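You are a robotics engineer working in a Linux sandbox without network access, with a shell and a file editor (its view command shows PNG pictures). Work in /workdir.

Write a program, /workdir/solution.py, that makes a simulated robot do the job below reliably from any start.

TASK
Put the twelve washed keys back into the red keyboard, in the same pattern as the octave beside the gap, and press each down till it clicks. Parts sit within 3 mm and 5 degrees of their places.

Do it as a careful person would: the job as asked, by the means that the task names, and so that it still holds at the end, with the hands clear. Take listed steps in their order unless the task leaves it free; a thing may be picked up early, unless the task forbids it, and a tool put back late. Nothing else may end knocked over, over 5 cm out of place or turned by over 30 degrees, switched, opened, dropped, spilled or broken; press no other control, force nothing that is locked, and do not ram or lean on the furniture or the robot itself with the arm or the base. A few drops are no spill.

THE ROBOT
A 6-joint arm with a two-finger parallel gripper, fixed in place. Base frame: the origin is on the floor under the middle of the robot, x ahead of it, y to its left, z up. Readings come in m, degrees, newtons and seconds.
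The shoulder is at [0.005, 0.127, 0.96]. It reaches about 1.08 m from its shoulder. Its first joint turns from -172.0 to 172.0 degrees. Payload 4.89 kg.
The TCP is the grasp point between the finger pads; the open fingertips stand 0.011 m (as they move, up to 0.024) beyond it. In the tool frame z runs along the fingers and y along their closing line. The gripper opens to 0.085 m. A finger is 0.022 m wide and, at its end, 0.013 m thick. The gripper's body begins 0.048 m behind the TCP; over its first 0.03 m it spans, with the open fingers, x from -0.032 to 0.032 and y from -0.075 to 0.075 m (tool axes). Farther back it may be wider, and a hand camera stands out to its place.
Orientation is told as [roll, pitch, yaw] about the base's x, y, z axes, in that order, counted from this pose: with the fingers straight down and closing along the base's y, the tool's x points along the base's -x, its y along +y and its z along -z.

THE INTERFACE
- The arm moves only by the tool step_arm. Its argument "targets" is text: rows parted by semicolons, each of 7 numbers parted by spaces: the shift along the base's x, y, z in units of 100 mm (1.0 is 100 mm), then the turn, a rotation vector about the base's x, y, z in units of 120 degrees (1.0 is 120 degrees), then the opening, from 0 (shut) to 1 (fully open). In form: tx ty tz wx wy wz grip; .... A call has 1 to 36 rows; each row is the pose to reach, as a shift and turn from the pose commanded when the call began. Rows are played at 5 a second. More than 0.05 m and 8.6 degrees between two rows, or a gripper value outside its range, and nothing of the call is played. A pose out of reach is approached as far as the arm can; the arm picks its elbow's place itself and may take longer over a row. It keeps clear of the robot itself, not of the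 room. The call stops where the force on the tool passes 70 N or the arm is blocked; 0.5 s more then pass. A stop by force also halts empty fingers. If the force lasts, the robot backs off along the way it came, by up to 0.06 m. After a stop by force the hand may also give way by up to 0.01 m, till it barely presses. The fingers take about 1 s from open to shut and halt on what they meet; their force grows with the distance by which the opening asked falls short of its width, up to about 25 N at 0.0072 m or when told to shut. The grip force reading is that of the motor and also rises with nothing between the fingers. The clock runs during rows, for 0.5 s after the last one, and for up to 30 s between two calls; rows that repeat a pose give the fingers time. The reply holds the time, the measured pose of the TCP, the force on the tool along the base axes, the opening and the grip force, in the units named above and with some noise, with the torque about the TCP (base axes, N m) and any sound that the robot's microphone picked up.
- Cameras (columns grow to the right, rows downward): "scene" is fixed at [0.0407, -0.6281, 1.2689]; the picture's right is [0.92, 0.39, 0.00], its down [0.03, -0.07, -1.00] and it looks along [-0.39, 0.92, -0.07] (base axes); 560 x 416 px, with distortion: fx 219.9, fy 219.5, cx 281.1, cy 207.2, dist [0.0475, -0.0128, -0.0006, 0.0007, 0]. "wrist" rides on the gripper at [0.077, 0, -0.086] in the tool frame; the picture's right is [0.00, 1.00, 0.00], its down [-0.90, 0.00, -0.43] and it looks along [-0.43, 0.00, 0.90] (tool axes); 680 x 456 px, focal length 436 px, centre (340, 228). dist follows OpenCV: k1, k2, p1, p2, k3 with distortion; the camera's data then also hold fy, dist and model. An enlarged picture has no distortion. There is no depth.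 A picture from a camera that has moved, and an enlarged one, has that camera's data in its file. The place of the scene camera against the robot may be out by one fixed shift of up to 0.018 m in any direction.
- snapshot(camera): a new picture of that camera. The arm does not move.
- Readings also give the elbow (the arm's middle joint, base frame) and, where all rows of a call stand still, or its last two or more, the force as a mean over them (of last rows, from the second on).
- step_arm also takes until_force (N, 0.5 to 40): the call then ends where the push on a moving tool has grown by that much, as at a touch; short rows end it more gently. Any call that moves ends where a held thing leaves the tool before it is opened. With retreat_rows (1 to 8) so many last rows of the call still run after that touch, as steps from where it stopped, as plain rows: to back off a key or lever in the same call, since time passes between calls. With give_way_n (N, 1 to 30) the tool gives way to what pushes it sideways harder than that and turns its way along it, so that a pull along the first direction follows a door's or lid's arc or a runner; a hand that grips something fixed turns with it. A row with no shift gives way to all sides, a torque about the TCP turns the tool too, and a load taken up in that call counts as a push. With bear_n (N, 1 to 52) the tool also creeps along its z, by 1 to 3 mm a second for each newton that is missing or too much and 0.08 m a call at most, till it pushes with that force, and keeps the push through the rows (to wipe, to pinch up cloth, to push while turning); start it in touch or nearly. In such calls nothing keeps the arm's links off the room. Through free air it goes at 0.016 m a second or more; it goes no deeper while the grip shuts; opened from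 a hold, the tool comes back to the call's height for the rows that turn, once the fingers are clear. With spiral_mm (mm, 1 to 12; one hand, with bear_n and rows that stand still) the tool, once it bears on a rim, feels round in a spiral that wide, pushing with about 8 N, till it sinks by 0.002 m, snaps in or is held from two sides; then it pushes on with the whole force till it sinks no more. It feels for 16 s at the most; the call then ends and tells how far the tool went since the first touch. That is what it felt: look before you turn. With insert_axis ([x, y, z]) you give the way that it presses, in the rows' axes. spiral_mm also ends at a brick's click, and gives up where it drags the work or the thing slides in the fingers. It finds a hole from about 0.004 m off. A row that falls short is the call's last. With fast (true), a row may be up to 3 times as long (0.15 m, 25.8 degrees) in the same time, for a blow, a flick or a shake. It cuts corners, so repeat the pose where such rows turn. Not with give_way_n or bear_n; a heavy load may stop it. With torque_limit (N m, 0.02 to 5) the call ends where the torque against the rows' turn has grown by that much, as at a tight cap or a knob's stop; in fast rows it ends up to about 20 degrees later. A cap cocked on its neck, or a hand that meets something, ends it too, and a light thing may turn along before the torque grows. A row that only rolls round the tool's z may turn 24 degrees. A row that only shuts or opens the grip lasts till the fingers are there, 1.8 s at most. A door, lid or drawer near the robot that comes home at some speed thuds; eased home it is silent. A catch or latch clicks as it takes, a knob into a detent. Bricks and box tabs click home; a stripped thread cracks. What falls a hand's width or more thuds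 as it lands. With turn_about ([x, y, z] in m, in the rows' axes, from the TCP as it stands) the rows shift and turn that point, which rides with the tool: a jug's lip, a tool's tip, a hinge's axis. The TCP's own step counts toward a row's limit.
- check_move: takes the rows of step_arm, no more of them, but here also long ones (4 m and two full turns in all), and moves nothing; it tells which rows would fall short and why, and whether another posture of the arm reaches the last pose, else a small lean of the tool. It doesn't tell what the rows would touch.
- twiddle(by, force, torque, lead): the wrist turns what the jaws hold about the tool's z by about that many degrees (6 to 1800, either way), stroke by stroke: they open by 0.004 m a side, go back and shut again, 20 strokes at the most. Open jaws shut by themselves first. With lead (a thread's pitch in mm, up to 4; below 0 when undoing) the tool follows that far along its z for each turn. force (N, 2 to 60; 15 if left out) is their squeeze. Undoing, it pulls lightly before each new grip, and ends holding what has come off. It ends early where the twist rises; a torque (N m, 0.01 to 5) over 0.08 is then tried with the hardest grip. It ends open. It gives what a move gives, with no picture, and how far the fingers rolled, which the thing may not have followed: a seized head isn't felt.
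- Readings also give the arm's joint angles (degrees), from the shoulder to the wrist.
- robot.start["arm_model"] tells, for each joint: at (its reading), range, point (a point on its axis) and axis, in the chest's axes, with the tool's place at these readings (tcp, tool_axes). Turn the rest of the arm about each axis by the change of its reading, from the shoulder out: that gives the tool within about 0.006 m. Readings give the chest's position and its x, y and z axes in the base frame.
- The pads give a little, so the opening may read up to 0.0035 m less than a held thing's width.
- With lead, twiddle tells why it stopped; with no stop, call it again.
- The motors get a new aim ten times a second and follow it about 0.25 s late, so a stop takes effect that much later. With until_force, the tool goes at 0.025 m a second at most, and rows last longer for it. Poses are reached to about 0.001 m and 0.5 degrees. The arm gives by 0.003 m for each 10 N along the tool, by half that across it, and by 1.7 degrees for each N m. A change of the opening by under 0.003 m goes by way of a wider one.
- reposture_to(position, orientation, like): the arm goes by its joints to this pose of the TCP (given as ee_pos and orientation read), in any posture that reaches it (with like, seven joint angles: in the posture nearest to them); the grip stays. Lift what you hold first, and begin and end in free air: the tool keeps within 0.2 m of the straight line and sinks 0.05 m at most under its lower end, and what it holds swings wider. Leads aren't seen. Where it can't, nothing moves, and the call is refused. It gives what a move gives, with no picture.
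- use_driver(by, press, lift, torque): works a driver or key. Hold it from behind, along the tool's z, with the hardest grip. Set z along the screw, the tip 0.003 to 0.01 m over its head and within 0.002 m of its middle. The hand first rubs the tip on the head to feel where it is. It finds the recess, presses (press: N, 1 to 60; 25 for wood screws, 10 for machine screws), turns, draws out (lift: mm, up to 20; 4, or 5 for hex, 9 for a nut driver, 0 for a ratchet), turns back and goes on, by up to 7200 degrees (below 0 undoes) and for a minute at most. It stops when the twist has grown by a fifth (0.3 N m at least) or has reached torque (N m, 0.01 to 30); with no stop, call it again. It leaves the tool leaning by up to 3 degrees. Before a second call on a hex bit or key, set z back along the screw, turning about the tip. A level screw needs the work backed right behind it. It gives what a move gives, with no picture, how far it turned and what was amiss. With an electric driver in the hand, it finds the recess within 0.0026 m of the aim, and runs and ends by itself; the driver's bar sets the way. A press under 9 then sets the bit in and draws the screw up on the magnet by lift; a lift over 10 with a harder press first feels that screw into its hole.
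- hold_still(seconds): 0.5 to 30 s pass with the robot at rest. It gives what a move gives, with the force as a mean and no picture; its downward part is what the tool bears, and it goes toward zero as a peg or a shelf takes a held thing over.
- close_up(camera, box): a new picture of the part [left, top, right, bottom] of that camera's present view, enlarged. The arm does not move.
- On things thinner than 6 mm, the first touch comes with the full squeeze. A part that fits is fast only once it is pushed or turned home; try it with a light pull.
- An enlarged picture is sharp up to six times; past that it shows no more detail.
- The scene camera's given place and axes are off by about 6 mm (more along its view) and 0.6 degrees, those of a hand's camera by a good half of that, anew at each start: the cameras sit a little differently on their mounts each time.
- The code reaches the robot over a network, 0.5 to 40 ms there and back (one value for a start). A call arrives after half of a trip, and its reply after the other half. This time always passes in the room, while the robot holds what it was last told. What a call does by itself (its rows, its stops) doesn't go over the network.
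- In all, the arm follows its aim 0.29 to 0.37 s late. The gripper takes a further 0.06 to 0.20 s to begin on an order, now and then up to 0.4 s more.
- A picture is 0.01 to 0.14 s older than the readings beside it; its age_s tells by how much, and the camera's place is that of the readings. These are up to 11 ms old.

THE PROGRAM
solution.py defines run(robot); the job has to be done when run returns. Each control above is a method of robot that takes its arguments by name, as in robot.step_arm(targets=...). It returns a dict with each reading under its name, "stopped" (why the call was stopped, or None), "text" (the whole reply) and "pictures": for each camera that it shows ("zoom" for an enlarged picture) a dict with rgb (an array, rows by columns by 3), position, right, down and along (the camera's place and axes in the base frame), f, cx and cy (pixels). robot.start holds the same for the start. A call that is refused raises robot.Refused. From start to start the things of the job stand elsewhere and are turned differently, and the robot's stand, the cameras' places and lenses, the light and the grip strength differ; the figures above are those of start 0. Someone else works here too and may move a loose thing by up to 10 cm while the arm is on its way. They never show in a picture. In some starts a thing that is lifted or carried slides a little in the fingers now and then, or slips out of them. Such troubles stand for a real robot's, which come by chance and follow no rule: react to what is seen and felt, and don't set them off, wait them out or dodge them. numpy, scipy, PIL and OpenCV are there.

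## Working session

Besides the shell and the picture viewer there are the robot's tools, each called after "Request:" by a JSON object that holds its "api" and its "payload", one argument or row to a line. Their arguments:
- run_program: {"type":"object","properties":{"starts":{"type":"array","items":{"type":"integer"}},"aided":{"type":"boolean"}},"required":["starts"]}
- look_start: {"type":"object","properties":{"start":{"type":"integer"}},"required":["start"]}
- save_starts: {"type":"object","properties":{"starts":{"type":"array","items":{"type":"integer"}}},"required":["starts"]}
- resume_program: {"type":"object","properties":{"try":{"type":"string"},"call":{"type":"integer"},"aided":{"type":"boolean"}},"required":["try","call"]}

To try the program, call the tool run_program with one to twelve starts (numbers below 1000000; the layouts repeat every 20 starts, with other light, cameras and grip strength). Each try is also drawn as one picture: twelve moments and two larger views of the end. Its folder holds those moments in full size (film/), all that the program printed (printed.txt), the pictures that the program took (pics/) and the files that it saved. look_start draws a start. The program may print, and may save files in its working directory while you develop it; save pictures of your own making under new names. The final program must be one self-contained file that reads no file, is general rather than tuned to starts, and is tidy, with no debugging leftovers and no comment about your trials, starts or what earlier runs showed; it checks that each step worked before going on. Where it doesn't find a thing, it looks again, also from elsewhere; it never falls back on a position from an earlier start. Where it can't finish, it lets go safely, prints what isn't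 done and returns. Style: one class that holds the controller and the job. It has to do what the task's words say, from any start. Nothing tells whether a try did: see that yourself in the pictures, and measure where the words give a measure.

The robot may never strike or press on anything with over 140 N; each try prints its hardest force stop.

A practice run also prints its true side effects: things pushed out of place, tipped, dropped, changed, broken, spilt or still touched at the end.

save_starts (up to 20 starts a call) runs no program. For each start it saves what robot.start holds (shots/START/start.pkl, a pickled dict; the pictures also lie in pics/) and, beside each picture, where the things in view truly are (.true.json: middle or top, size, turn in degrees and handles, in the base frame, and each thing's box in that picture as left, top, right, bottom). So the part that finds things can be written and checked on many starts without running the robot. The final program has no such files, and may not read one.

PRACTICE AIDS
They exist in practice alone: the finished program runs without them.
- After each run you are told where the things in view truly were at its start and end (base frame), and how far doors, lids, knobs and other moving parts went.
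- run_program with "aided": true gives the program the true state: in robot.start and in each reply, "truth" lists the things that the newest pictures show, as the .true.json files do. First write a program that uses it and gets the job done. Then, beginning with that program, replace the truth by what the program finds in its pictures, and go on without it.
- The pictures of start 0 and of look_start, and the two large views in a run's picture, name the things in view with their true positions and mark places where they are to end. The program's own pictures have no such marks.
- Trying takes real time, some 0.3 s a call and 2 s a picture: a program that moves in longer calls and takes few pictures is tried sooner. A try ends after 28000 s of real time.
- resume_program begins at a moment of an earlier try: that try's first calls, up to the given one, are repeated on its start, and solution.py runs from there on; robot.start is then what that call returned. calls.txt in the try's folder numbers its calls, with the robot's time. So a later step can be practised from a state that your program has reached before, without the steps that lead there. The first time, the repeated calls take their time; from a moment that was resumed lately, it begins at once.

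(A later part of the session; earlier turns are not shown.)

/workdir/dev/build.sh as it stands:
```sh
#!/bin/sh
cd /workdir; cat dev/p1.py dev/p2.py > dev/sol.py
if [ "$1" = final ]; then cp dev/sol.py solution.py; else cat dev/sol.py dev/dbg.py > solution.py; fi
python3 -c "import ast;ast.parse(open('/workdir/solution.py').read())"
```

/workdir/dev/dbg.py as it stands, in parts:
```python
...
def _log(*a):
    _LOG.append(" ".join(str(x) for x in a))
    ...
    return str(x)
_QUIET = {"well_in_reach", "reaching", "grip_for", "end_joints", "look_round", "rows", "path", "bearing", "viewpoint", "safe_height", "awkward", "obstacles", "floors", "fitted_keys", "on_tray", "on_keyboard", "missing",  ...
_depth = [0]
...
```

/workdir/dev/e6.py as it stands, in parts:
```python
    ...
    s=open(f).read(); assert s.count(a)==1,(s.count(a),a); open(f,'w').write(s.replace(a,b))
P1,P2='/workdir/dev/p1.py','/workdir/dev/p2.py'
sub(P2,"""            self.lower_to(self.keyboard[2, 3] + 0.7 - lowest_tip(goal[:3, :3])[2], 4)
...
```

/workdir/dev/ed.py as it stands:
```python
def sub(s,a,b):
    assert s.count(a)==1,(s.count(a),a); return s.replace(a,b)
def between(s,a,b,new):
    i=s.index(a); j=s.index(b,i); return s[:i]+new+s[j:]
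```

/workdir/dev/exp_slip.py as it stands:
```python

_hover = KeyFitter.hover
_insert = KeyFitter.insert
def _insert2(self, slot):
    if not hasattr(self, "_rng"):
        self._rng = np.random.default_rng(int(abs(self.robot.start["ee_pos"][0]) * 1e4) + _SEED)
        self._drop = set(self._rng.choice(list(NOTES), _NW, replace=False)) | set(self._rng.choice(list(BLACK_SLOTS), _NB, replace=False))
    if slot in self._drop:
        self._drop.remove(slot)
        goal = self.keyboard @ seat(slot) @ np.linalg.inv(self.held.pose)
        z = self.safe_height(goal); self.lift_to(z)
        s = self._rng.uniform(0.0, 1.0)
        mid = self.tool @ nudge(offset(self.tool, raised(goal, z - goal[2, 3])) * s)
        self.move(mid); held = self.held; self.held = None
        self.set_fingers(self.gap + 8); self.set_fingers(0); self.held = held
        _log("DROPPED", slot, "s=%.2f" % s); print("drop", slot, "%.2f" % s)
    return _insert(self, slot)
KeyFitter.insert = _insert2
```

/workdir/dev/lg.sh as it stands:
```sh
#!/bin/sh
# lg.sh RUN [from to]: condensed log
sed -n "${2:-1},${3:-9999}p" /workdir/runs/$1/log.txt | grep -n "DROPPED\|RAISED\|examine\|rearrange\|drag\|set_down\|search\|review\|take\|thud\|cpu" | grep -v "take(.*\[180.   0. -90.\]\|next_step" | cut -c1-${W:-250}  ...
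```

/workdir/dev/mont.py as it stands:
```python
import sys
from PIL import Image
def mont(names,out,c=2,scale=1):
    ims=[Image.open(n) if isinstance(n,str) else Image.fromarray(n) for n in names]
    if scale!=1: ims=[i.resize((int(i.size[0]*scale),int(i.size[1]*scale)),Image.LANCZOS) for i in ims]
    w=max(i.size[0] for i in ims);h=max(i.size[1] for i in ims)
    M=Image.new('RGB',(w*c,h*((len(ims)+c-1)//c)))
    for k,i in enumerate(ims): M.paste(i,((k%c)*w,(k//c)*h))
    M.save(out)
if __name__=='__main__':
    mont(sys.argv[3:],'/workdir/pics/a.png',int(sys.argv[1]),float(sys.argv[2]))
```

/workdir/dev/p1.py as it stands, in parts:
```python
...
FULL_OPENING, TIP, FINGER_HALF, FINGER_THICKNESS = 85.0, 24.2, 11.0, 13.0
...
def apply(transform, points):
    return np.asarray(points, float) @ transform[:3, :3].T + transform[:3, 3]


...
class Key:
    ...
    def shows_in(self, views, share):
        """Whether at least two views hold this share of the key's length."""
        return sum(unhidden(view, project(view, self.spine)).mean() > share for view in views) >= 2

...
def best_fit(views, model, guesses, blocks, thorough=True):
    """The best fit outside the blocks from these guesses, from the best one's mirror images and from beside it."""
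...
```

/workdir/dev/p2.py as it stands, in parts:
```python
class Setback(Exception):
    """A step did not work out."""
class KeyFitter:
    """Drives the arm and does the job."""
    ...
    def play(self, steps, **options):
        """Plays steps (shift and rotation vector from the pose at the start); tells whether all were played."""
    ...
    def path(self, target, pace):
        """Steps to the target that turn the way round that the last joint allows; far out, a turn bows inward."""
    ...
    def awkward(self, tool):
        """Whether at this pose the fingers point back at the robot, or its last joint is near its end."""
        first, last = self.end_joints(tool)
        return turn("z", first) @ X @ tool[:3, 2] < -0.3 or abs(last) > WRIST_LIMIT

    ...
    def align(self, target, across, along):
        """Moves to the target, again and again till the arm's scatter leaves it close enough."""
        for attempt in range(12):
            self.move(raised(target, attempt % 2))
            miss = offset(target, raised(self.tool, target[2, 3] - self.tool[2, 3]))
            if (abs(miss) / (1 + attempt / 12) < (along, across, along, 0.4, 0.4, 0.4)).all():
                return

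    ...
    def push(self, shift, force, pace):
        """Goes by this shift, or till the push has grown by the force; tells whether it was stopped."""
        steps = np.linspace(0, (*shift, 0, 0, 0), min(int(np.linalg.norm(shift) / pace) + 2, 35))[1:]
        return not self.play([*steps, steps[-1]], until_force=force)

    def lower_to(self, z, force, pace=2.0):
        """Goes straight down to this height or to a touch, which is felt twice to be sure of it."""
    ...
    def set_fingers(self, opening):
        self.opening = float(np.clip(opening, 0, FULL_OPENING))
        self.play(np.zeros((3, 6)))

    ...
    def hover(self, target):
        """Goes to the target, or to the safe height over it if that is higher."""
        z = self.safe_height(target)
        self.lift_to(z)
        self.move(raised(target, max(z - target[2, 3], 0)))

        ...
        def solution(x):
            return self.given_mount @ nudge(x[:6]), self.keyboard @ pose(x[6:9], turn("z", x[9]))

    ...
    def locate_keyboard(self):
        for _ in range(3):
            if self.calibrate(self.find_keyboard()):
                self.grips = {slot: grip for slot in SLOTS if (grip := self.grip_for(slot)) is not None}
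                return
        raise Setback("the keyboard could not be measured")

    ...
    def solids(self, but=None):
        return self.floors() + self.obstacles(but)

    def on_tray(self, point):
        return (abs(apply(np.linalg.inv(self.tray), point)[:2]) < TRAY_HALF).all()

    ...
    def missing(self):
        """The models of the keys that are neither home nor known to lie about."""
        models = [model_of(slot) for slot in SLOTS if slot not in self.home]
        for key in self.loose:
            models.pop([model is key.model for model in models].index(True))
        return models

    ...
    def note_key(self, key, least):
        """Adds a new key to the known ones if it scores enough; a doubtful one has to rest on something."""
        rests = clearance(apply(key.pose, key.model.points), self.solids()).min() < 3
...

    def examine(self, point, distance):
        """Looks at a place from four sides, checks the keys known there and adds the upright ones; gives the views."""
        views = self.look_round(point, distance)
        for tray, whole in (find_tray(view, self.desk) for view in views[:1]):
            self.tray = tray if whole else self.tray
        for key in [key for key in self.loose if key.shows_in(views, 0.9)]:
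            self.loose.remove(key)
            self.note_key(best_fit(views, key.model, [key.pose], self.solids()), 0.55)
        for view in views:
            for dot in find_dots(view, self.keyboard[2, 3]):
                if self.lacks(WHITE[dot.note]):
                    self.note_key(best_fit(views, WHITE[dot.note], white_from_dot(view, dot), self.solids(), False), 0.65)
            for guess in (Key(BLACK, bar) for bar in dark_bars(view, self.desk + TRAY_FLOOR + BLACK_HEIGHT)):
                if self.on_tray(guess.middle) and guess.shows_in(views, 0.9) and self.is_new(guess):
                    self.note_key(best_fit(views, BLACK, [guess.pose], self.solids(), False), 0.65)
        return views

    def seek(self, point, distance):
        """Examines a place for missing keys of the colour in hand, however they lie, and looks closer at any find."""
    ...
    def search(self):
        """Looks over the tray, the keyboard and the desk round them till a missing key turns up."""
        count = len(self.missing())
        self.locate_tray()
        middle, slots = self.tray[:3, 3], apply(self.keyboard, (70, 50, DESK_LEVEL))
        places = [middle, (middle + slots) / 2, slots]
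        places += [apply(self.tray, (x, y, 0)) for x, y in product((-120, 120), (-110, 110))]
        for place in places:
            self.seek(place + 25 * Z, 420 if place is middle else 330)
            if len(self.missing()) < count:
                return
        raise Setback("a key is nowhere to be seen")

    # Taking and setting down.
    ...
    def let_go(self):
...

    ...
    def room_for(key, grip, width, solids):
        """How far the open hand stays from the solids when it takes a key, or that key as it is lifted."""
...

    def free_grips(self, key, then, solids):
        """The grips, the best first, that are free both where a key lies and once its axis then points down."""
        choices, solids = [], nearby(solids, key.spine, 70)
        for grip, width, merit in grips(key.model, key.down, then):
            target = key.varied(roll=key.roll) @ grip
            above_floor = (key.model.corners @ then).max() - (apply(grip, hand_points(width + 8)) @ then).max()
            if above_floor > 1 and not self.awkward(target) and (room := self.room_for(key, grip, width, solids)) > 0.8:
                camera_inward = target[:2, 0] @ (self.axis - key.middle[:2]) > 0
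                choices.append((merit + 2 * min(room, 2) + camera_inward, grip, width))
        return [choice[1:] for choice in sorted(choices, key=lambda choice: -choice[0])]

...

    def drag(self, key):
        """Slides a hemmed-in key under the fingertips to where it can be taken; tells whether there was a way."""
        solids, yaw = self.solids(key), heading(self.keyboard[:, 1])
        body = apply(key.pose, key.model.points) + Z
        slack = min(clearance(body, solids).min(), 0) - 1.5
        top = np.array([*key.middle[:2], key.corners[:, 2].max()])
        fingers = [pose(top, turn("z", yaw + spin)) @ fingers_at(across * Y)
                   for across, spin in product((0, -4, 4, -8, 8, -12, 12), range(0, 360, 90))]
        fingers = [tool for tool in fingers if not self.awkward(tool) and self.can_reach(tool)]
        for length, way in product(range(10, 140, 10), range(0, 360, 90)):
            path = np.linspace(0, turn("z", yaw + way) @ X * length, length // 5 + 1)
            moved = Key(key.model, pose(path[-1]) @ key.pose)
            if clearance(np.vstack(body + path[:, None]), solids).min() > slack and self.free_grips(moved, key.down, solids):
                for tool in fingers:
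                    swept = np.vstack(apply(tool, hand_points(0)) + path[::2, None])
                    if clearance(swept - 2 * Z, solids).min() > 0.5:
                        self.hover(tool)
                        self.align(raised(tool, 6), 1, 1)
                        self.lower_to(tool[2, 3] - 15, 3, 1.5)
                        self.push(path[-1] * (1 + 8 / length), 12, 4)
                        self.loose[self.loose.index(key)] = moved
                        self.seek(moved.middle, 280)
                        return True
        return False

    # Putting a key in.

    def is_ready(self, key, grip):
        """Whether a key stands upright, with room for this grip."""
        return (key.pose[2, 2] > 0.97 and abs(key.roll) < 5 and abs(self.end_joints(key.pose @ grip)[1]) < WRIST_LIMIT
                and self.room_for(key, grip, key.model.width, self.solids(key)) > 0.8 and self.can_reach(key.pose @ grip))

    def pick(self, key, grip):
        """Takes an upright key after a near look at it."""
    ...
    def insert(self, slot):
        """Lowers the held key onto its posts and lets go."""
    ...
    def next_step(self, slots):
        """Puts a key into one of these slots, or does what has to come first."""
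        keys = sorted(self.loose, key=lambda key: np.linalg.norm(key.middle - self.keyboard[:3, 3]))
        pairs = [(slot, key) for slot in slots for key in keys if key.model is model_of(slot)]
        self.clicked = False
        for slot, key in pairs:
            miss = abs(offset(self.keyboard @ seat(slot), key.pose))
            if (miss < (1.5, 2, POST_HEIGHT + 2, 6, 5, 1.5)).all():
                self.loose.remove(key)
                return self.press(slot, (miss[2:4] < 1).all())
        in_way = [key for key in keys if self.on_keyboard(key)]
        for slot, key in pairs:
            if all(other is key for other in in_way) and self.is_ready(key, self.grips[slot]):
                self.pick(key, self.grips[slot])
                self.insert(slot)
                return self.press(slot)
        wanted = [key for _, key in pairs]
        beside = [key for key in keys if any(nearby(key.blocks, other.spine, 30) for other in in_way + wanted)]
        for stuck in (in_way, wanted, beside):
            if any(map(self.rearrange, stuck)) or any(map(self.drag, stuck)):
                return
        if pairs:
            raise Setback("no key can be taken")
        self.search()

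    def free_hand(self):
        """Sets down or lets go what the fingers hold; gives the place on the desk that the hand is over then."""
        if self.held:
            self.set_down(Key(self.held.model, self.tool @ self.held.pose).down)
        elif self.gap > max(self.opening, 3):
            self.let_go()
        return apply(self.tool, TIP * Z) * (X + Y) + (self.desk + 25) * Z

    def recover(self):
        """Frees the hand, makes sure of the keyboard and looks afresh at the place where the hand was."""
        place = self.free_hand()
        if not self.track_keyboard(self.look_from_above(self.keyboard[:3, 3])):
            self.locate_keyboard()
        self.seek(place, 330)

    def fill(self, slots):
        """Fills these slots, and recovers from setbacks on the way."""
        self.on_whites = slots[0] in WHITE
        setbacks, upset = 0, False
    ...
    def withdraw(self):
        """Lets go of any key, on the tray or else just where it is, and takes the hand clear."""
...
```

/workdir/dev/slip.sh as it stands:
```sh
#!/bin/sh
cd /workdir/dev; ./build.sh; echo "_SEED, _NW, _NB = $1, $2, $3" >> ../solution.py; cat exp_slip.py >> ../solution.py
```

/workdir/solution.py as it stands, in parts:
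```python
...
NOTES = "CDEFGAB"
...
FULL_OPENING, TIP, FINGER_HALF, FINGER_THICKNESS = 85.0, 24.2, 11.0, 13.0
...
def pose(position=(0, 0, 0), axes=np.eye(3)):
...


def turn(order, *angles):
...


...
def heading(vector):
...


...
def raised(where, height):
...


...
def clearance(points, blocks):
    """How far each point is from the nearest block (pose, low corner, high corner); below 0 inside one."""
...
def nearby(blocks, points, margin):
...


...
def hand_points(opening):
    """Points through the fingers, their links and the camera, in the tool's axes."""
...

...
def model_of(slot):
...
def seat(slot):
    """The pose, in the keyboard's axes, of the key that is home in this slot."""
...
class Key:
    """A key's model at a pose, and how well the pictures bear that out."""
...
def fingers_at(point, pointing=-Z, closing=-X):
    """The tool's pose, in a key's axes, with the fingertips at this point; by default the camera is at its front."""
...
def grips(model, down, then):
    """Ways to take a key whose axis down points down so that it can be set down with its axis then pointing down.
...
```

View /workdir/pics/a.png

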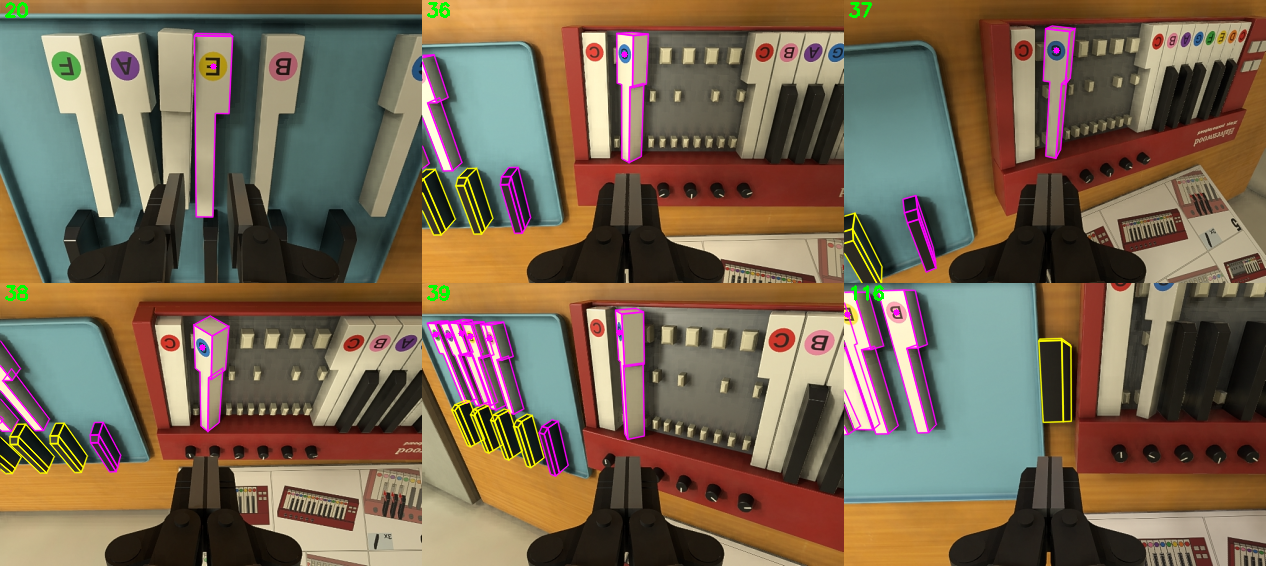

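```bash
cd /workdir; cat > dev/e7.py <<'EOF'
def sub(f,a,b):
    s=open(f).read(); assert s.count(a)==1,(s.count(a),a); open(f,'w').write(s.replace(a,b))
P1,P2='/workdir/dev/p1.py','/workdir/dev/p2.py'
sub(P2,"""        for key in [key for key in self.loose if key.shows_in(views, 0.9)]:
            self.loose.remove(key)
            self.note_key(best_fit(views, key.model, [key.pose], self.solids()), 0.55)
""","""        for key in list(self.loose):
            if np.linalg.norm(key.middle - point) < 0.6 * distance and key.shows_in(views, 0.9):
                self.loose.remove(key)
                self.note_key(best_fit(views, key.model, [key.pose], self.solids()), 0.55)
""")
sub(P2,'''        """Looks over the tray, the keyboard and the desk round them till a missing key turns up."""''',
'''        """Looks over the tray, the keyboard and the desk round them; tells whether a missing key turned up."""''')
sub(P2,"""            if len(self.missing()) < count:
                return
        raise Setback("a key is nowhere to be seen")
""","""            if len(self.missing()) < count:
                return True
        return False
""")
sub(P2,"""        if pairs:
            raise Setback("no key can be taken")
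        self.search()
""","""        if pairs or not self.search():
            raise Setback("no key can be taken" if pairs else "a key is nowhere to be seen")
""")
sub(P2,"""        elif self.gap > max(self.opening, 3):
            self.let_go()
""","""        elif not self.opening:
            self.let_go()
""")
sub(P2,'''        """Frees the hand, makes sure of the keyboard and looks afresh at the place where the hand was."""''',
'''        """Frees the hand, makes sure of the keyboard, looks at the place where the hand was and for any lost key."""''')
sub(P2,"""        self.seek(place, 330)

    def fill""","""        self.seek(place, 330)
        if any(model.white == self.on_whites for model in self.missing()):
            self.search()

    def fill""")
sub(P2,"""            if above_floor > 1 and not self.awkward(target) and (room := self.room_for(key, grip, width, solids)) > 0.8:
""","""            firm = abs(key.roll) < 10 or (apply(grip, TIP * Z) - key.model.middle) @ key.down > 0
            room = self.room_for(key, grip, width, solids) if firm and above_floor > 1 else 0
            if room > 0.8 and not self.awkward(target):
""")
sub(P2,"""                        self.push(path[-1] * (1 + 8 / length), 12, 4)
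""","""                        self.play(np.c_[path, 0 * path] * (1 + 8 / length), bear_n=4, until_force=12)
""")
EOF
python3 dev/e7.py && dev/slip.sh 0 2 2
```

```text
(no output)
```

Request:
{"api": "run_program", "payload": {
  "starts": [14]
}}

```text
start 14: the program ran to its end; ended at 1999 s after 1711 calls; force stops 0; side effects: none; picture: runs/032_start14/film.png
truly, at the start (base frame, m): practice keyboard middle [0.103, 0.821, 0.75], turned -47.0 degrees; red dot key middle [0.326, 0.578, 0.734], turned -45.0 degrees; orange dot key middle [0.482, 0.422, 0.734], turned -45.0 degrees; yellow dot key middle [0.388, 0.515, 0.734], turned -45.0 degrees; green dot key middle [0.45, 0.453, 0.734], turned -45.0 degrees; blue dot key middle [0.295, 0.609, 0.734], turned -45.0 degrees; purple dot key middle [0.419, 0.484, 0.734], turned -45.0 degrees; pink dot key middle [0.357, 0.547, 0.734], turned -45.0 degrees; black key middle [0.394, 0.677, 0.739], turned -45.0 degrees; black key middle [0.433, 0.638, 0.739], turned -45.0 degrees; black key middle [0.472, 0.599, 0.739], turned -45.0 degrees; black key middle [0.511, 0.56, 0.739], turned -45.0 degrees; black key middle [0.549, 0.521, 0.739], turned -45.0 degrees; drying tray middle [0.421, 0.548, 0.726], turned -45.0 degrees
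truly, at the end (base frame, m): practice keyboard middle [0.103, 0.821, 0.75], turned -47.0 degrees; red dot key middle [0.098, 0.786, 0.746], turned -47.0 degrees; orange dot key middle [0.114, 0.769, 0.746], turned -47.0 degrees; yellow dot key middle [0.13, 0.752, 0.746], turned -47.0 degrees; green dot key middle [0.146, 0.735, 0.746], turned -47.0 degrees; blue dot key middle [0.162, 0.718, 0.746], turned -47.0 degrees; purple dot key middle [0.178, 0.701, 0.746], turned -47.0 degrees; pink dot key middle [0.194, 0.684, 0.746], turned -47.0 degrees; black key middle [0.122, 0.796, 0.752], turned -47.0 degrees; black key middle [0.141, 0.776, 0.751], turned -47.0 degrees; black key middle [0.169, 0.746, 0.752], turned -47.0 degrees; black key middle [0.188, 0.727, 0.752], turned -47.0 degrees; black key middle [0.206, 0.707, 0.752], turned -47.0 degrees; keyboard leaflet middle [0.305, 1.021, 0.853], turned -45.0 degrees
drop D 0.24
Setback: the key slipped out of the fingers.
drop G 0.86
Setback: the key slipped out of the fingers.
drop F# 0.50
Setback: the key slipped out of the fingers.
drop A# 0.75
Setback: the key slipped out of the fingers.
Setback: no key can be taken.
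Setback: no key can be taken.
Setback: no key can be taken.
Setback: no key can be taken.
Setback: no key can be taken.
Setback: no key can be taken.
All twelve keys are home.
```

```bash
cd /workdir; dev/build.sh; W=170 dev/lg.sh 032_start14 | sed 's/|.*//' | head -70
```

```text
6: t23 search() -> True
10: t31 examine([420.2 548.3 745.2], 420) v8 missing 
38:DROPPED D s=0.24
39: t110 insert(D) -> RAISED Setback('the key slipped out of the fingers')
46: t122 examine([109.3 767.1 745.2], 330) v16 missing D 
47: t132 search() -> True
51: t152 examine([420.7 548. 745.2], 420) v21 missing D 
52: t162 examine([404.6 494.9 734.2], 280) v25 missing 
80:DROPPED G s=0.86
81: t256 insert(G) -> RAISED Setback('the key slipped out of the fingers')
88: t264 examine([156.3 716.6 745.2], 330) v33 missing 
126: t342 rearrange(A[387.4 445.9 743.5][ 0.1 0.6 -43.2]q1.05) -> False
127: t342 rearrange(D[374.6 454.2 736.2][ -83.9 87.3 -131.9]q0.71) -> False
128: t342 rearrange(E[353. 480.4 743.5][ 0.2 0.1 -45. ]q1.05) -> False
129: t342 drag(A[387.4 445.9 743.5][ 0.1 0.6 -43.2]q1.05) -> True
133: t357 examine([436.2 466.5 733.6], 280) v41 missing 
153: t413 rearrange(D[374.2 454. 736.7][ -98.7 87.2 -146.7]q0.93) -> False
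154: t413 rearrange(E[352.7 480.2 743.9][ 0.1 0. -45.1]q1.05) -> False
155: t413 drag(D[374.2 454. 736.7][ -98.7 87.2 -146.7]q0.93) -> True
159: t428 examine([418.1 480. 734.3], 280) v47 missing 
179: t480 rearrange(D[392.9 433.8 736.4][-108.3 87.1 -156.3]q0.97) -> True
180: t485 take(D[392.9 433.8 736.4][-108.3 87.1 -156.3]q0.97, [-18.3 15. -10. ][-90. 0. -90.], 20.00)
184: t494 set_down([1. 0. 0.]) -> D[349.7 547.7 735.3][135. 90. 0.]q0.00
190: t513 examine([391.9 519.7 735.3], 280) v53 missing 
192: t526 rearrange(D[351. 547.6 736.6][-106.8 86.9 118.1]q1.06) -> True
193: t534 take(D[351. 547.6 736.6][-106.8 86.9 118.1]q1.06, [-21. 87.1 -10. ][ -90. 0. -135.], 20.00)
197: t540 set_down([-0. -1. -0.]) -> D[399.1 526.3 741.7][ 90. 0. -45.]q0.00
203: t561 examine([406.2 533.3 791.4], 280) v57 missing 
205: t574 rearrange(D[400.8 528.7 741.9][ 90.1 0. -44.8]q0.87) -> True
206: t583 take(D[400.8 528.7 741.9][ 90.1 0. -44.8]q0.87, [ 0. 87.1 7.9][180. -45. -90.], 13.20)
210: t595 set_down([-0. -0. -1.]) -> D[359. 556.5 744.2][ 0. 0. -135.]q0.00
216: t620 examine([394.1 521.4 734.2], 280) v61 missing 
235: t681 examine([471.7 599. 739.3], 280) v67 missing 
287:DROPPED F# s=0.50
288: t812 insert(F#) -> RAISED Setback('the key slipped out of the fingers')
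295: t823 examine([159.7 737.9 745.2], 330) v78 missing # 
296: t833 search() -> True
300: t851 examine([420.6 548.2 745.2], 420) v83 missing # 
301: t860 examine([387. 612.3 730.3], 280) v87 missing 
329:DROPPED A# s=0.75
330: t943 insert(A#) -> RAISED Setback('the key slipped out of the fingers')
337: t952 examine([197.7 694.5 745.2], 330) v95 missing # 
338: t962 examine([286.5 668. 727.1], 280) v99 missing # 
339: t984 search() -> True
343: t993 examine([420.8 548.3 745.2], 420) v104 missing # 
344: t1002 examine([282.2 672.2 727.3], 280) v108 missing 
346: t1024 rearrange(blk[292.7 661.6 726. ][-137.3 89.7 175.9]q0.72) -> False
347: t1024 rearrange(blk[375.1 621.5 730.4][ -8.3 -89.5 -29.6]q0.90) -> True
348: t1030 take(blk[375.1 621.5 730.4][ -8.3 -89.5 -29.6]q0.90, [ 19.9 0. -15.2][ 90. 0. -90.], 30.30)
352: t1038 set_down([-1. -0. -0.]) -> blk[431.5 559. 730.4][-135. -90. 0.]q0.00
358: t1056 examine([420.8 548.3 730.4], 280) v112 missing 
360: t1070 rearrange(blk[292.7 661.6 726. ][-137.3 89.7 175.9]q0.72) -> False
361: t1070 rearrange(blk[430.8 560.7 729.9][-162.2 -89.5 27.5]q0.89) -> True
362: t1077 take(blk[430.8 560.7 729.9][-162.2 -89.5 27.5]q0.89, [ 20.5 -42.1 -15.2][-90. 0. 45.], 30.30)
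366: t1084 set_down([0. 1. 0.]) -> blk[410.1 537.6 766.6][-90. 0. 135.]q0.00
372: t1108 examine([420.8 548.3 766.6], 280) v116 missing 
374: t1123 rearrange(blk[292.7 661.6 726. ][-137.3 89.7 175.9]q0.72) -> False
375: t1123 rearrange(blk[409.1 537.8 766.8][-90.1 0. 134.4]q0.87) -> True
376: t1127 take(blk[409.1 537.8 766.8][-90.1 0. 134.4]q0.87, [ 0. -42.1 7.9][180. -45. 90.], 12.30)
380: t1135 set_down([-0. -0. -1.]) -> blk[420.8 548.3 754.5][ 0. 0. -135.]q0.00
386: t1157 examine([420.8 548.3 739.4], 280) v120 missing 
406: t1217 rearrange(blk[292.7 661.6 726. ][-137.3 89.7 175.9]q0.72) -> False
407: t1217 drag(blk[292.7 661.6 726. ][-137.3 89.7 175.9]q0.72) -> True
411: t1242 examine([369.9 754.8 726. ], 280) v126 missing # 
412: t1255 examine([324.8 707.8 727.8], 280) v130 missing 
414: t1284 rearrange(blk[335.2 698.2 725.4][-179.6 88.5 137.3]q0.68) -> False
415: t1284 drag(blk[335.2 698.2 725.4][-179.6 88.5 137.3]q0.68) -> False
416: t1284 rearrange(blk[335.2 698.2 725.4][-179.6 88.5 137.3]q0.68) -> False
417: t1284 drag(blk[335.2 698.2 725.4][-179.6 88.5 137.3]q0.68) -> False
424: t1315 examine([264.1 749.1 745.2], 330) v135 missing 
```

```bash
cd /workdir; W=210 dev/lg.sh 032_start14 400 | sed 's/([0-9. -]*\], /(/' | awk '!seen[$3 $4 $5 $6 $7 $8 $9 $10 $11]++' | head -40; sed -n 407,411p runs/032_start14/log.txt | cut -c1-200; python3 dev/show.py 032_start14 3 0.62 108 130 132
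```

```text
7: t1217 rearrange(blk[292.7 661.6 726. ][-137.3 89.7 175.9]q0.72) -> False
8: t1217 drag(blk[292.7 661.6 726. ][-137.3 89.7 175.9]q0.72) -> True
12: t1242 examine([369.9 754.8 726. ], 280) v126 missing # | 
13: t1255 examine([324.8 707.8 727.8], 280) v130 missing | blk[335.2 698.2 725.4][-179.6 88.5 137.3]q0.68
15: t1284 rearrange(blk[335.2 698.2 725.4][-179.6 88.5 137.3]q0.68) -> False
16: t1284 drag(blk[335.2 698.2 725.4][-179.6 88.5 137.3]q0.68) -> False
25: t1315 examine([264.1 749.1 745.2], 330) v135 missing | blk[336.5 696.4 726.8][-50.1 89.1 -95.3]q0.61
27: t1326 rearrange(blk[336.5 696.4 726.8][-50.1 89.1 -95.3]q0.61) -> False
28: t1326 drag(blk[336.5 696.4 726.8][-50.1 89.1 -95.3]q0.61) -> False
37: t1356 examine([170.2 795. 745.2], 330) v140 missing # | 
38: t1366 examine([206.1 704.7 741.5], 280) v144 missing # | 
39: t1395 search() -> True
43: t1408 examine([420.6 548.4 745.2], 420) v149 missing # | 
44: t1417 examine([324.1 707.8 727.2], 280) v153 missing | blk[335.4 698.1 725.8][-177.3 88.4 139.8]q0.62
46: t1438 rearrange(blk[335.4 698.1 725.8][-177.3 88.4 139.8]q0.62) -> False
47: t1438 drag(blk[335.4 698.1 725.8][-177.3 88.4 139.8]q0.62) -> False
56: t1468 examine([262.9 747. 745.2], 330) v158 missing | blk[336. 696.2 727.2][-41.6 89.1 -86.9]q0.59
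58: t1478 rearrange(blk[336. 696.2 727.2][-41.6 89.1 -86.9]q0.59) -> False
59: t1478 drag(blk[336. 696.2 727.2][-41.6 89.1 -86.9]q0.59) -> False
68: t1507 examine([170.8 794.6 745.2], 330) v163 missing # | 
73: t1546 examine([420.5 548.1 745.2], 420) v168 missing # | 
74: t1556 examine([324.2 707.7 727.2], 280) v172 missing | blk[335.4 697.9 725.6][-175.2 87.8 142. ]q0.62
76: t1576 rearrange(blk[335.4 697.9 725.6][-175.2 87.8 142. ]q0.62) -> False
77: t1576 drag(blk[335.4 697.9 725.6][-175.2 87.8 142. ]q0.62) -> False
86: t1602 examine([261.8 750.3 745.2], 330) v177 missing | blk[335.9 696. 727.9][ -9.4 87.1 -54.6]q0.55
88: t1612 rearrange(blk[335.9 696. 727.9][ -9.4 87.1 -54.6]q0.55) -> False
89: t1612 drag(blk[335.9 696. 727.9][ -9.4 87.1 -54.6]q0.55) -> False
98: t1639 examine([166.6 795.9 745.2], 330) v182 missing # | 
99: t1649 examine([205.8 704.8 741.4], 280) v186 missing # | 
104: t1685 examine([420.9 548.3 745.2], 420) v191 missing # | 
105: t1695 examine([324.1 707.9 726.9], 280) v195 missing | blk[335.3 698.1 725.7][176.3 88.7 133.1]q0.63
107: t1711 rearrange(blk[335.3 698.1 725.7][176.3 88.7 133.1]q0.63) -> False
108: t1711 drag(blk[335.3 698.1 725.7][176.3 88.7 133.1]q0.63) -> True
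112: t1733 examine([375.3 756.4 726. ], 280) v199 missing | blk[361.5 724.1 726.6][ -81.7 89.9 -124.9]q0.71
114: t1746 rearrange(blk[361.5 724.1 726.6][ -81.7 89.9 -124.9]q0.71) -> False
115: t1746 drag(blk[361.5 724.1 726.6][ -81.7 89.9 -124.9]q0.71) -> True
119: t1766 examine([372.3 755. 726.6], 280) v203 missing | blk[372.6 734.8 725.9][137.4 89.7 94. ]q0.76
121: t1779 rearrange(blk[372.6 734.8 725.9][137.4 89.7 94. ]q0.76) -> False
122: t1779 drag(blk[372.6 734.8 725.9][137.4 89.7 94. ]q0.76) -> True
126: t1795 examine([368.8 752.1 725.9], 280) v207 missing | blk[381.8 745. 726. ][ 19. 89.7 -24.5]q0.77
  t1217 drag(blk[292.7 661.6 726. ][-137.3   89.7  175.9]q0.72) -> True
   t1231 align([285.1 669.8 762.5][180.    0.  -46.8], 1, 1) miss [-0.1 -0.5 -2.3  0.1 -0.1  0.2]
   t1233 lower_to(741.54, 3, 1.50) tip-kb -23.9 F[0.2, -0.9, 1.0]
   t1242 seek([369.9 754.8 726. ], 280)
    t1242 examine([369.9 754.8 726. ], 280) -> [view126, view127, view128, view129] missing # | 
```

View /workdir/pics/a.png

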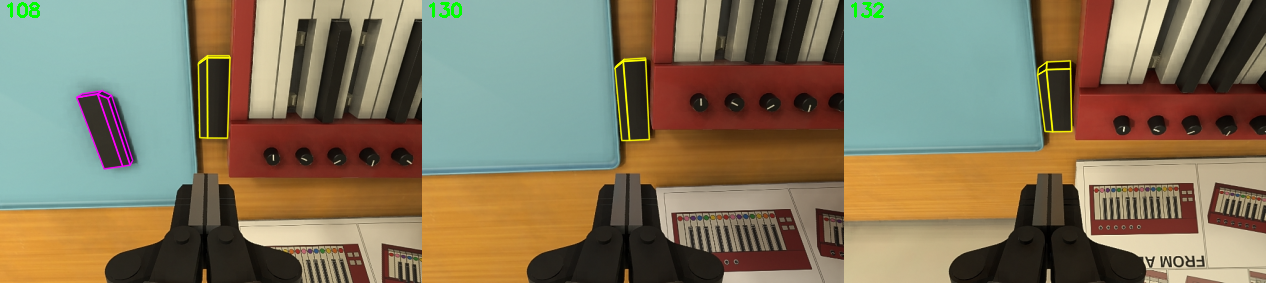

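```bash
cd /workdir; cat > dev/e8.py <<'EOF'
import sys; sys.path.insert(0,'/workdir/dev')
from ed import *
P2='/workdir/dev/p2.py'
s=open(P2).read()
s=between(s,"    def drag(self, key):","    # Putting a key in.",'''    def pushing_pose(self, key, path, solids):
        """A pose for the shut fingers, behind a key or else on top of it, that stays free along this path; or None."""
        top = pose((*key.middle[:2], key.corners[:, 2].max()), turn("z", heading(path[-1])))
        behind = apply(np.linalg.inv(top), key.corners)[:, 0].min() - FINGER_THICKNESS - 3
        for (x, z), y, spin in product(((behind, -6), (0, -2)), (0, -4, 4, -8, 8), range(0, 360, 90)):
            tool = top @ pose((x, y, z), turn("z", spin)) @ fingers_at(np.zeros(3))
            swept = np.vstack(apply(tool, hand_points(0)) + path[::2, None])
            if not self.awkward(tool) and clearance(swept, nearby(solids, swept, 1)).min() > 0.5:
                return tool
        return None

    def shove(self, key):
        """Slides a hemmed-in key to where it can be taken; tells whether there was a way."""
        solids, body = self.solids(key), apply(key.pose, key.model.points) + Z
        slack = min(clearance(body, solids).min(), 0) - 2.5
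        for length, where, spin in product(range(10, 140, 10), (key.pose, self.keyboard), range(0, 360, 90)):
            way = turn("z", heading(where[:, 1]) + spin) @ X
            path, moved = np.linspace(0, length * way, length // 5 + 1), Key(key.model, pose(length * way) @ key.pose)
            if clearance(np.vstack(body + path[:, None]), solids).min() < slack:
                continue
            if self.free_grips(moved, key.down, solids) and (tool := self.pushing_pose(key, path, solids)) is not None:
                self.hover(tool)
                self.align(raised(tool, 12), 1, 1)
                self.lower_to(key.corners[:, 2].max() - 6 + TIP, 3, 1.5)
                self.push((length + 10) * way, 10, 4)
                self.loose[self.loose.index(key)] = moved
                self.seek(moved.middle, 280)
                return True
        return False

''')
s=sub(s,"any(map(self.drag, stuck))","any(map(self.shove, stuck))")
open(P2,'w').write(s)
EOF
python3 dev/e8.py; sed -i 's/_QUIET = {/_QUIET = {"pushing_pose", /' dev/dbg.py; sed -i 's/\\|drag\\|/\\|shove\\|/' dev/lg.sh
cat > dev/exp_scen.py <<'EOF'

class _Ready(Exception): pass
def _scen(self):
    rng = np.random.default_rng(int(abs(self.robot.start["ee_pos"][0]) * 1e4) + _SEED)
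    self.locate_keyboard(); self.search()
    pick, is_ready = self.pick, self.is_ready
    for i, (white, x0, x1) in enumerate(_PLAN):
        self.on_whites = white
        slot = rng.choice(list(NOTES)) if white else "F#"
        cands = [k for k in self.loose if k.model is model_of(slot) and is_ready(k, self.grips[slot])]
        if not cands: continue
        key = cands[0]; others = [k.middle for k in self.loose if k is not key and k.model is key.model]
        self.pick = pick; pick(key, self.grips[slot])
        x = rng.uniform(x0, x1)
        goal = self.keyboard @ pose((x, rng.uniform(-15, 15), 0), turn("z", rng.uniform(-4, 4))) @ pose(seat(slot)[:3, 3] * (0, 1, 1)) @ np.linalg.inv(self.held.pose)
        self.hover(goal); self.held = None; self.set_fingers(self.gap + 8); self.set_fingers(0)
        _log("DROPPED", slot, "x=%.0f" % x); t0 = self.reply["t"]
        def stop(key, grip): raise _Ready()
        self.pick = stop
        self.is_ready = lambda k, g: all(np.linalg.norm(k.middle - m) > 8 for m in others) and is_ready(k, g)
        rearrange = KeyFitter.rearrange
        self.rearrange = lambda k: all(np.linalg.norm(k.middle - m) > 8 for m in others) and rearrange(self, k)
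        shove = KeyFitter.shove
        self.shove = lambda k: all(np.linalg.norm(k.middle - m) > 8 for m in others) and shove(self, k)
        upset, fails, res = True, 0, "FAILED"
        for _ in range(12):
            try:
                if upset: self.recover()
                upset = False; self.next_step([slot])
                if self.home: res = "pressed home"; break
            except _Ready: res = "ready"; break
            except Setback as e:
                print("  sb", str(e)[:40]); upset = True; fails += 1
                if fails > 2: break
        print(i, slot, "x=%.0f" % x, res, "%.0f s" % (self.reply["t"] - t0))
        if res != "ready": break
        k = next((k for k in self.loose if not self.on_tray(k.middle)), None)
        if k is not None: self.rearrange(k)
    self.withdraw()
KeyFitter.run = _scen
EOF
cat > dev/scen.sh <<'EOF'
#!/bin/sh
cd /workdir/dev; ./build.sh; echo "_SEED, _PLAN = $1, $2" >> ../solution.py; cat exp_scen.py >> ../solution.py
EOF
chmod +x dev/scen.sh; dev/scen.sh 0 "[(True, 100, 150), (False, 205, 225), (True, 200, 230), (True, 0, 150)]"
```

```text
(no output)
```

Request:
{"api": "run_program", "payload": {
  "starts": [14,11,9]
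}}

```text
start 14: the program ran to its end; ended at 727 s after 442 calls; force stops 0; side effects: none; picture: runs/033_start14/film.png
truly, at the start (base frame, m): practice keyboard middle [0.103, 0.821, 0.75], turned -47.0 degrees; red dot key middle [0.326, 0.578, 0.734], turned -45.0 degrees; orange dot key middle [0.482, 0.422, 0.734], turned -45.0 degrees; yellow dot key middle [0.388, 0.515, 0.734], turned -45.0 degrees; green dot key middle [0.45, 0.453, 0.734], turned -45.0 degrees; blue dot key middle [0.295, 0.609, 0.734], turned -45.0 degrees; purple dot key middle [0.419, 0.484, 0.734], turned -45.0 degrees; pink dot key middle [0.357, 0.547, 0.734], turned -45.0 degrees; black key middle [0.394, 0.677, 0.739], turned -45.0 degrees; black key middle [0.433, 0.638, 0.739], turned -45.0 degrees; black key middle [0.472, 0.599, 0.739], turned -45.0 degrees; black key middle [0.511, 0.56, 0.739], turned -45.0 degrees; black key middle [0.549, 0.521, 0.739], turned -45.0 degrees; drying tray middle [0.421, 0.548, 0.726], turned -45.0 degrees
truly, at the end (base frame, m): practice keyboard middle [0.103, 0.821, 0.75], turned -47.0 degrees; red dot key middle [0.326, 0.578, 0.734], turned -45.0 degrees; orange dot key middle [0.235, 0.631, 0.73], turned 43.0 degrees; yellow dot key middle [0.388, 0.515, 0.734], turned -45.0 degrees; green dot key middle [0.45, 0.453, 0.734], turned -45.0 degrees; blue dot key middle [0.295, 0.609, 0.734], turned -45.0 degrees; purple dot key middle [0.433, 0.506, 0.734], turned -30.0 degrees; pink dot key middle [0.357, 0.547, 0.734], turned -45.0 degrees; black key middle [0.392, 0.662, 0.739], turned -60.0 degrees; black key middle [0.433, 0.638, 0.739], turned -45.0 degrees; black key middle [0.472,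 0.599, 0.739], turned -45.0 degrees; black key middle [0.511, 0.56, 0.739], turned -45.0 degrees; black key middle [0.549, 0.521, 0.739], turned -45.0 degrees; drying tray middle [0.421, 0.548, 0.726], turned -45.0 degrees; keyboard leaflet middle [0.305, 1.021, 0.853], turned -45.0 degrees
0 A x=129 ready 18 s
1 F# x=222 ready 43 s
2 D x=226 FAILED 456 s

start 11: the program ran to its end; ended at 491 s after 330 calls; force stops 0; side effects: none; picture: runs/033_start11/film.png
truly, at the start (base frame, m): practice keyboard middle [0.016, 0.713, 0.75], turned -43.0 degrees; red dot key middle [0.22, 0.472, 0.734], turned -45.0 degrees; orange dot key middle [0.375, 0.316, 0.734], turned -45.0 degrees; yellow dot key middle [0.282, 0.409, 0.734], turned -45.0 degrees; green dot key middle [0.344, 0.347, 0.734], turned -45.0 degrees; blue dot key middle [0.189, 0.503, 0.734], turned -45.0 degrees; purple dot key middle [0.313, 0.378, 0.734], turned -45.0 degrees; pink dot key middle [0.251, 0.441, 0.734], turned -45.0 degrees; black key middle [0.288, 0.571, 0.739], turned -45.0 degrees; black key middle [0.327, 0.532, 0.739], turned -45.0 degrees; black key middle [0.366, 0.493, 0.739], turned -45.0 degrees; black key middle [0.404, 0.454, 0.739], turned -45.0 degrees; black key middle [0.443, 0.415, 0.739], turned -45.0 degrees
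truly, at the end (base frame, m): practice keyboard middle [0.016, 0.713, 0.75], turned -43.0 degrees; red dot key middle [0.255, 0.503, 0.734], turned 120.0 degrees; orange dot key middle [0.316, 0.472, 0.734], turned -45.0 degrees; yellow dot key middle [0.282, 0.409, 0.734], turned -45.0 degrees; green dot key middle [0.344, 0.347, 0.734], turned -45.0 degrees; blue dot key middle [0.192, 0.499, 0.734], turned -43.0 degrees; purple dot key middle [0.313, 0.378, 0.734], turned -45.0 degrees; pink dot key middle [0.25, 0.443, 0.734], turned -44.0 degrees; black key middle [0.288, 0.571, 0.739], turned -45.0 degrees; black key middle [0.372, 0.329, 0.739], turned -45.0 degrees; black key middle [0.366, 0.493, 0.739], turned -45.0 degrees; black key middle [0.404, 0.454, 0.739], turned -45.0 degrees; black key middle [0.443, 0.415, 0.739], turned -45.0 degrees; drying tray middle [0.315, 0.442, 0.726], turned -45.0 degrees; keyboard leaflet middle [0.138, 0.946, 0.853], turned -44.0 degrees
0 D x=122 ready 17 s
1 F# x=211 ready 118 s
2 C x=224 ready 196 s

start 9: the program ran to its end; ended at 959 s after 588 calls; force stops 0; side effects: none; picture: runs/033_start9/film.png
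truly, at the start (base frame, m): practice keyboard middle [0.139, 0.792, 0.75], turned -48.0 degrees; red dot key middle [0.361, 0.542, 0.734], turned -45.0 degrees; orange dot key middle [0.517, 0.387, 0.734], turned -45.0 degrees; yellow dot key middle [0.424, 0.48, 0.734], turned -45.0 degrees; green dot key middle [0.486, 0.418, 0.734], turned -45.0 degrees; blue dot key middle [0.33, 0.573, 0.734], turned -45.0 degrees; purple dot key middle [0.455, 0.449, 0.734], turned -45.0 degrees; pink dot key middle [0.392, 0.511, 0.734], turned -45.0 degrees; black key middle [0.429, 0.641, 0.739], turned -45.0 degrees; black key middle [0.468, 0.602, 0.739], turned -45.0 degrees; black key middle [0.507, 0.564, 0.739], turned -45.0 degrees; black key middle [0.546, 0.525, 0.739], turned -45.0 degrees; black key middle [0.585, 0.486, 0.739], turned -45.0 degrees; drying tray middle [0.456, 0.513, 0.726], turned -45.0 degrees; valve guard middle [0.605, 0.159, 0.747], turned 45.0 degrees
truly, at the end (base frame, m): practice keyboard middle [0.139, 0.792, 0.75], turned -48.0 degrees; red dot key middle [0.368, 0.545, 0.734], turned 120.0 degrees; orange dot key middle [0.513, 0.398, 0.734], turned -30.0 degrees; yellow dot key middle [0.424, 0.48, 0.734], turned -45.0 degrees; green dot key middle [0.486, 0.418, 0.734], turned -45.0 degrees; blue dot key middle [0.33, 0.573, 0.734], turned -45.0 degrees; purple dot key middle [0.455, 0.449, 0.734], turned -45.0 degrees; pink dot key middle [0.401, 0.509, 0.734], turned 120.0 degrees; black key middle [0.429, 0.641, 0.739], turned -45.0 degrees; black key middle [0.468, 0.602, 0.739], turned -45.0 degrees; black key middle [0.507, 0.564, 0.739], turned -45.0 degrees; black key middle [0.546, 0.525, 0.739], turned -45.0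 degrees; black key middle [0.584, 0.468, 0.739], turned -15.0 degrees; drying tray middle [0.456, 0.513, 0.726], turned -45.0 degrees; keyboard leaflet middle [0.369, 0.942, 0.853], turned -44.0 degrees
0 D x=109 ready 17 s
1 F# x=224 ready 469 s
2 B x=208 ready 93 s
3 C x=97 ready 204 s
```

```bash
cd /workdir; dev/build.sh
```

```text
(no output)
```

```bash
cd /workdir; dev/lg.sh 033_start14 | sed 's/|.*\( D\[[^q]*q[0-9.]*\).*/ \1/; s/|.*//' | sed -n '/DROPPED D/,$p' | cut -c1-150| head -36; echo; dev/lg.sh 033_start9 | sed 's/|.*\( blk\[[^q]*q[0-9.]*\).*/ \1/; s/|.*//' | sed -n '/DROPPED F#/,/DROPPED B/p' | cut -c1-150 | head -30; grep -A4 "shove.*True" runs/033_start14/log.txt | grep "align\|lower" | cut -c1-130 | head
```

```text
77:DROPPED D x=226
84: t269 examine([243.8 610.9 745.1], 330) v38 missing D 
85: t279 examine([234.4 630.6 730. ], 280) v42 missing 
87: t301 rearrange(D[191.2 604. 732.9][-68.4 -86.9 21.4]q0.78) -> False
88: t301 shove(D[191.2 604. 732.9][-68.4 -86.9 21.4]q0.78) -> True
92: t318 examine([212.4 610.1 730.2], 280) v46 missing 
94: t330 rearrange(D[191.3 604.1 732.8][-85.6 -87.1 38.6]q0.79) -> False
95: t330 shove(D[191.3 604.1 732.8][-85.6 -87.1 38.6]q0.79) -> True
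99: t350 examine([212.4 610.1 730.2], 280) v50 missing 
101: t363 rearrange(D[191.3 604.2 732.7][-71.3 -87. 24.2]q0.78) -> False
102: t363 shove(D[191.3 604.2 732.7][-71.3 -87. 24.2]q0.78) -> True
106: t383 examine([212.5 610.2 730.1], 280) v54 missing 
108: t396 rearrange(D[191.3 604.1 732.3][-77.7 -87.2 30.7]q0.79) -> False
109: t396 shove(D[191.3 604.1 732.3][-77.7 -87.2 30.7]q0.79) -> True
113: t417 examine([212.5 610.1 729.9], 280) v58 missing 
115: t429 rearrange(D[191.3 604. 732.9][-71.4 -87. 24.3]q0.78) -> False
116: t429 shove(D[191.3 604. 732.9][-71.4 -87. 24.3]q0.78) -> True
120: t453 examine([212.4 610.1 730.3], 280) v62 missing 
122: t465 rearrange(D[191.4 604.1 732.8][-77.7 -87.1 30.7]q0.78) -> False
123: t465 shove(D[191.4 604.1 732.8][-77.7 -87.1 30.7]q0.78) -> True
127: t488 examine([212.5 610.1 730.2], 280) v66 missing 
129: t501 rearrange(D[191.3 604. 732.4][-74.2 -87.3 27.2]q0.79) -> False
130: t501 shove(D[191.3 604. 732.4][-74.2 -87.3 27.2]q0.79) -> True
134: t525 examine([212.5 610.1 730. ], 280) v70 missing 
136: t537 rearrange(D[191.2 603.9 732.9][-83.8 -87.2 36.8]q0.76) -> False
137: t537 shove(D[191.2 603.9 732.9][-83.8 -87.2 36.8]q0.76) -> True
141: t565 examine([212.3 609.9 730.4], 280) v74 missing 
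143: t577 rearrange(D[191.4 604.1 732.6][-68.5 -87. 21.5]q0.78) -> False
144: t577 shove(D[191.4 604.1 732.6][-68.5 -87. 21.5]q0.78) -> True
148: t602 examine([212.5 610.1 730. ], 280) v78 missing 
150: t614 rearrange(D[191.2 604.1 732.5][-78.6 -87.2 31.6]q0.77) -> False
151: t614 shove(D[191.2 604.1 732.5][-78.6 -87.2 31.6]q0.77) -> True
155: t636 examine([212.4 610.1 730.1], 280) v82 missing 
157: t648 rearrange(D[191.2 604. 732.9][-68.5 -87.1 21.5]q0.76) -> False
158: t648 shove(D[191.2 604. 732.9][-68.5 -87.1 21.5]q0.76) -> True
162: t672 examine([212.4 610. 730.4], 280) v86 missing 

47:DROPPED F# x=224
54: t155 examine([312.7 614.5 745.5], 330) v24 missing #   blk[507.5 563.8 754.4][ -0.3 0.4 -45. ]q0.67
55: t165 examine([435.6 501. 728. ], 280) v28 missing #   blk[468.8 602.9 753.8][ -0.4 0.2 -45.3]q0.73
56: t192 search() -> True
60: t205 examine([455.2 513.2 745.5], 420) v33 missing # 
61: t214 examine([469.3 610.3 727.2], 280) v37 missing #   blk[507.1 563.8 754.1][ 0.3 -0.1 -45.1]q0.62
63: t243 examine([317.2 609.2 745.5], 330) v41 missing #   blk[468.6 603. 754. ][ -0.5 0.2 -45.1]q0.71
64: t262 examine([435.7 500.7 728. ], 280) v45 missing #   blk[468.6 603. 754. ][ -0.5 0.2 -45.1]q0.71
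66: t288 examine([179.3 705.3 745.5], 330) v49 missing #   blk[468.6 603. 754. ][ -0.5 0.2 -45.1]q0.71
67: t307 examine([286.5 596.8 724.7], 280) v53 missing #   blk[468.6 603. 754. ][ -0.5 0.2 -45.1]q0.71
69: t330 examine([617.8 506.2 745.5], 330) v57 missing #   blk[546. 524.7 754.5][ 0. 0.5 -44.8]q0.72
70: t348 examine([544.7 537.3 726.3], 280) v61 missing # 
72: t369 examine([462.3 350.6 745.5], 330) v65 missing # 
74: t384 examine([448.1 675.8 745.5], 330) v69 missing #   blk[468.1 602.7 754.1][ 0. 0.2 -45.1]q0.65
76: t406 examine([292.5 520.2 745.5], 330) v73 missing #   blk[468.1 602.7 754.1][ 0. 0.2 -45.1]q0.65
77: t433 examine([282.1 599.3 726.6], 280) v77 missing   blk[293.2 588.7 726.9][ -63.1 89.5 -106.2]q0.58
79: t464 rearrange(blk[293.2 588.7 726.9][ -63.1 89.5 -106.2]q0.58) -> False
80: t464 shove(blk[293.2 588.7 726.9][ -63.1 89.5 -106.2]q0.58) -> True
84: t491 examine([241.1 555.3 726.9], 280) v81 missing   blk[247.6 541. 726.4][-167.1 89.6 149.8]q0.72
86: t503 rearrange(blk[247.6 541. 726.4][-167.1 89.6 149.8]q0.72) -> True
87: t516 take(blk[247.6 541. 726.4][-167.1 89.6 149.8]q0.72, [-20.5 -42.1 -15.2][ 90. 0. 135.], 30.30)
91: t523 set_down([0. 1. 0.]) -> blk[585.7 494.6 766.8][-90. 0. 45.1]q0.00
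97: t550 examine([596.4 483.9 766.8], 280) v85 missing   blk[545.9 524.8 754.4][ 0.1 0.1 -45. ]q0.63
99: t562 rearrange(blk[583.5 496.3 766.8][-90. -0.1 44.6]q0.88) -> True
100: t570 take(blk[583.5 496.3 766.8][-90. -0.1 44.6]q0.88, [ 0. -42.1 7.9][180. -45. 90.], 12.30)
104: t576 set_down([-0. -0. -1.]) -> blk[582.3 469.8 754.8][ 0. 0. -14.9]q0.00
110: t599 examine([582.3 469.8 739.6], 280) v89 missing   blk[546.1 524.7 754.5][ 0. 0.6 -44.9]q0.73
120:DROPPED B x=208
   t310 align([295.3 687.4 775. ][-180.    0.  133.], 1, 1) miss [-0.1  0.7 -0.4  0.1 -0.1  0.3]
   t312 lower_to(763.04, 3, 1.50) tip-kb -19.1 F[-0.9, -0.1, -0.2]
   t342 align([295.3 687.5 774.9][180.   0. 133.], 1, 1) miss [ 0.8  0.9  0.1  0.1 -0.2 -0.1]
   t345 lower_to(762.94, 3, 1.50) tip-kb -18.2 F[0.1, -0.1, 0.0]
   t376 align([295.4 687.6 774.8][180.   0. 133.], 1, 1) miss [ 0.1 -0.5  0.2 -0.2 -0.   0.3]
   t378 lower_to(762.83, 3, 1.50) tip-kb -17.5 F[-0.3, 0.0, 0.1]
   t408 align([295.4 687.5 774.5][180.   0. 133.], 1, 1) miss [ 0.1  0.5 -1.1 -0.   0.1  0.2]
   t411 lower_to(762.46, 3, 1.50) tip-kb -19.1 F[-0.2, 0.3, -0.7]
   t444 align([295.4 687.4 775.1][180.   0. 133.], 1, 1) miss [-0.6 -0.6  0.2 -0.4 -0.3 -0.4]
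   t447 lower_to(763.08, 3, 1.50) tip-kb -18.8 F[1.4, -0.2, -0.1]
```

```bash
cd /workdir; python3 dev/show.py 033_start9 3 0.62 24 25 26 27 28 77
```

```text
(no output)
```

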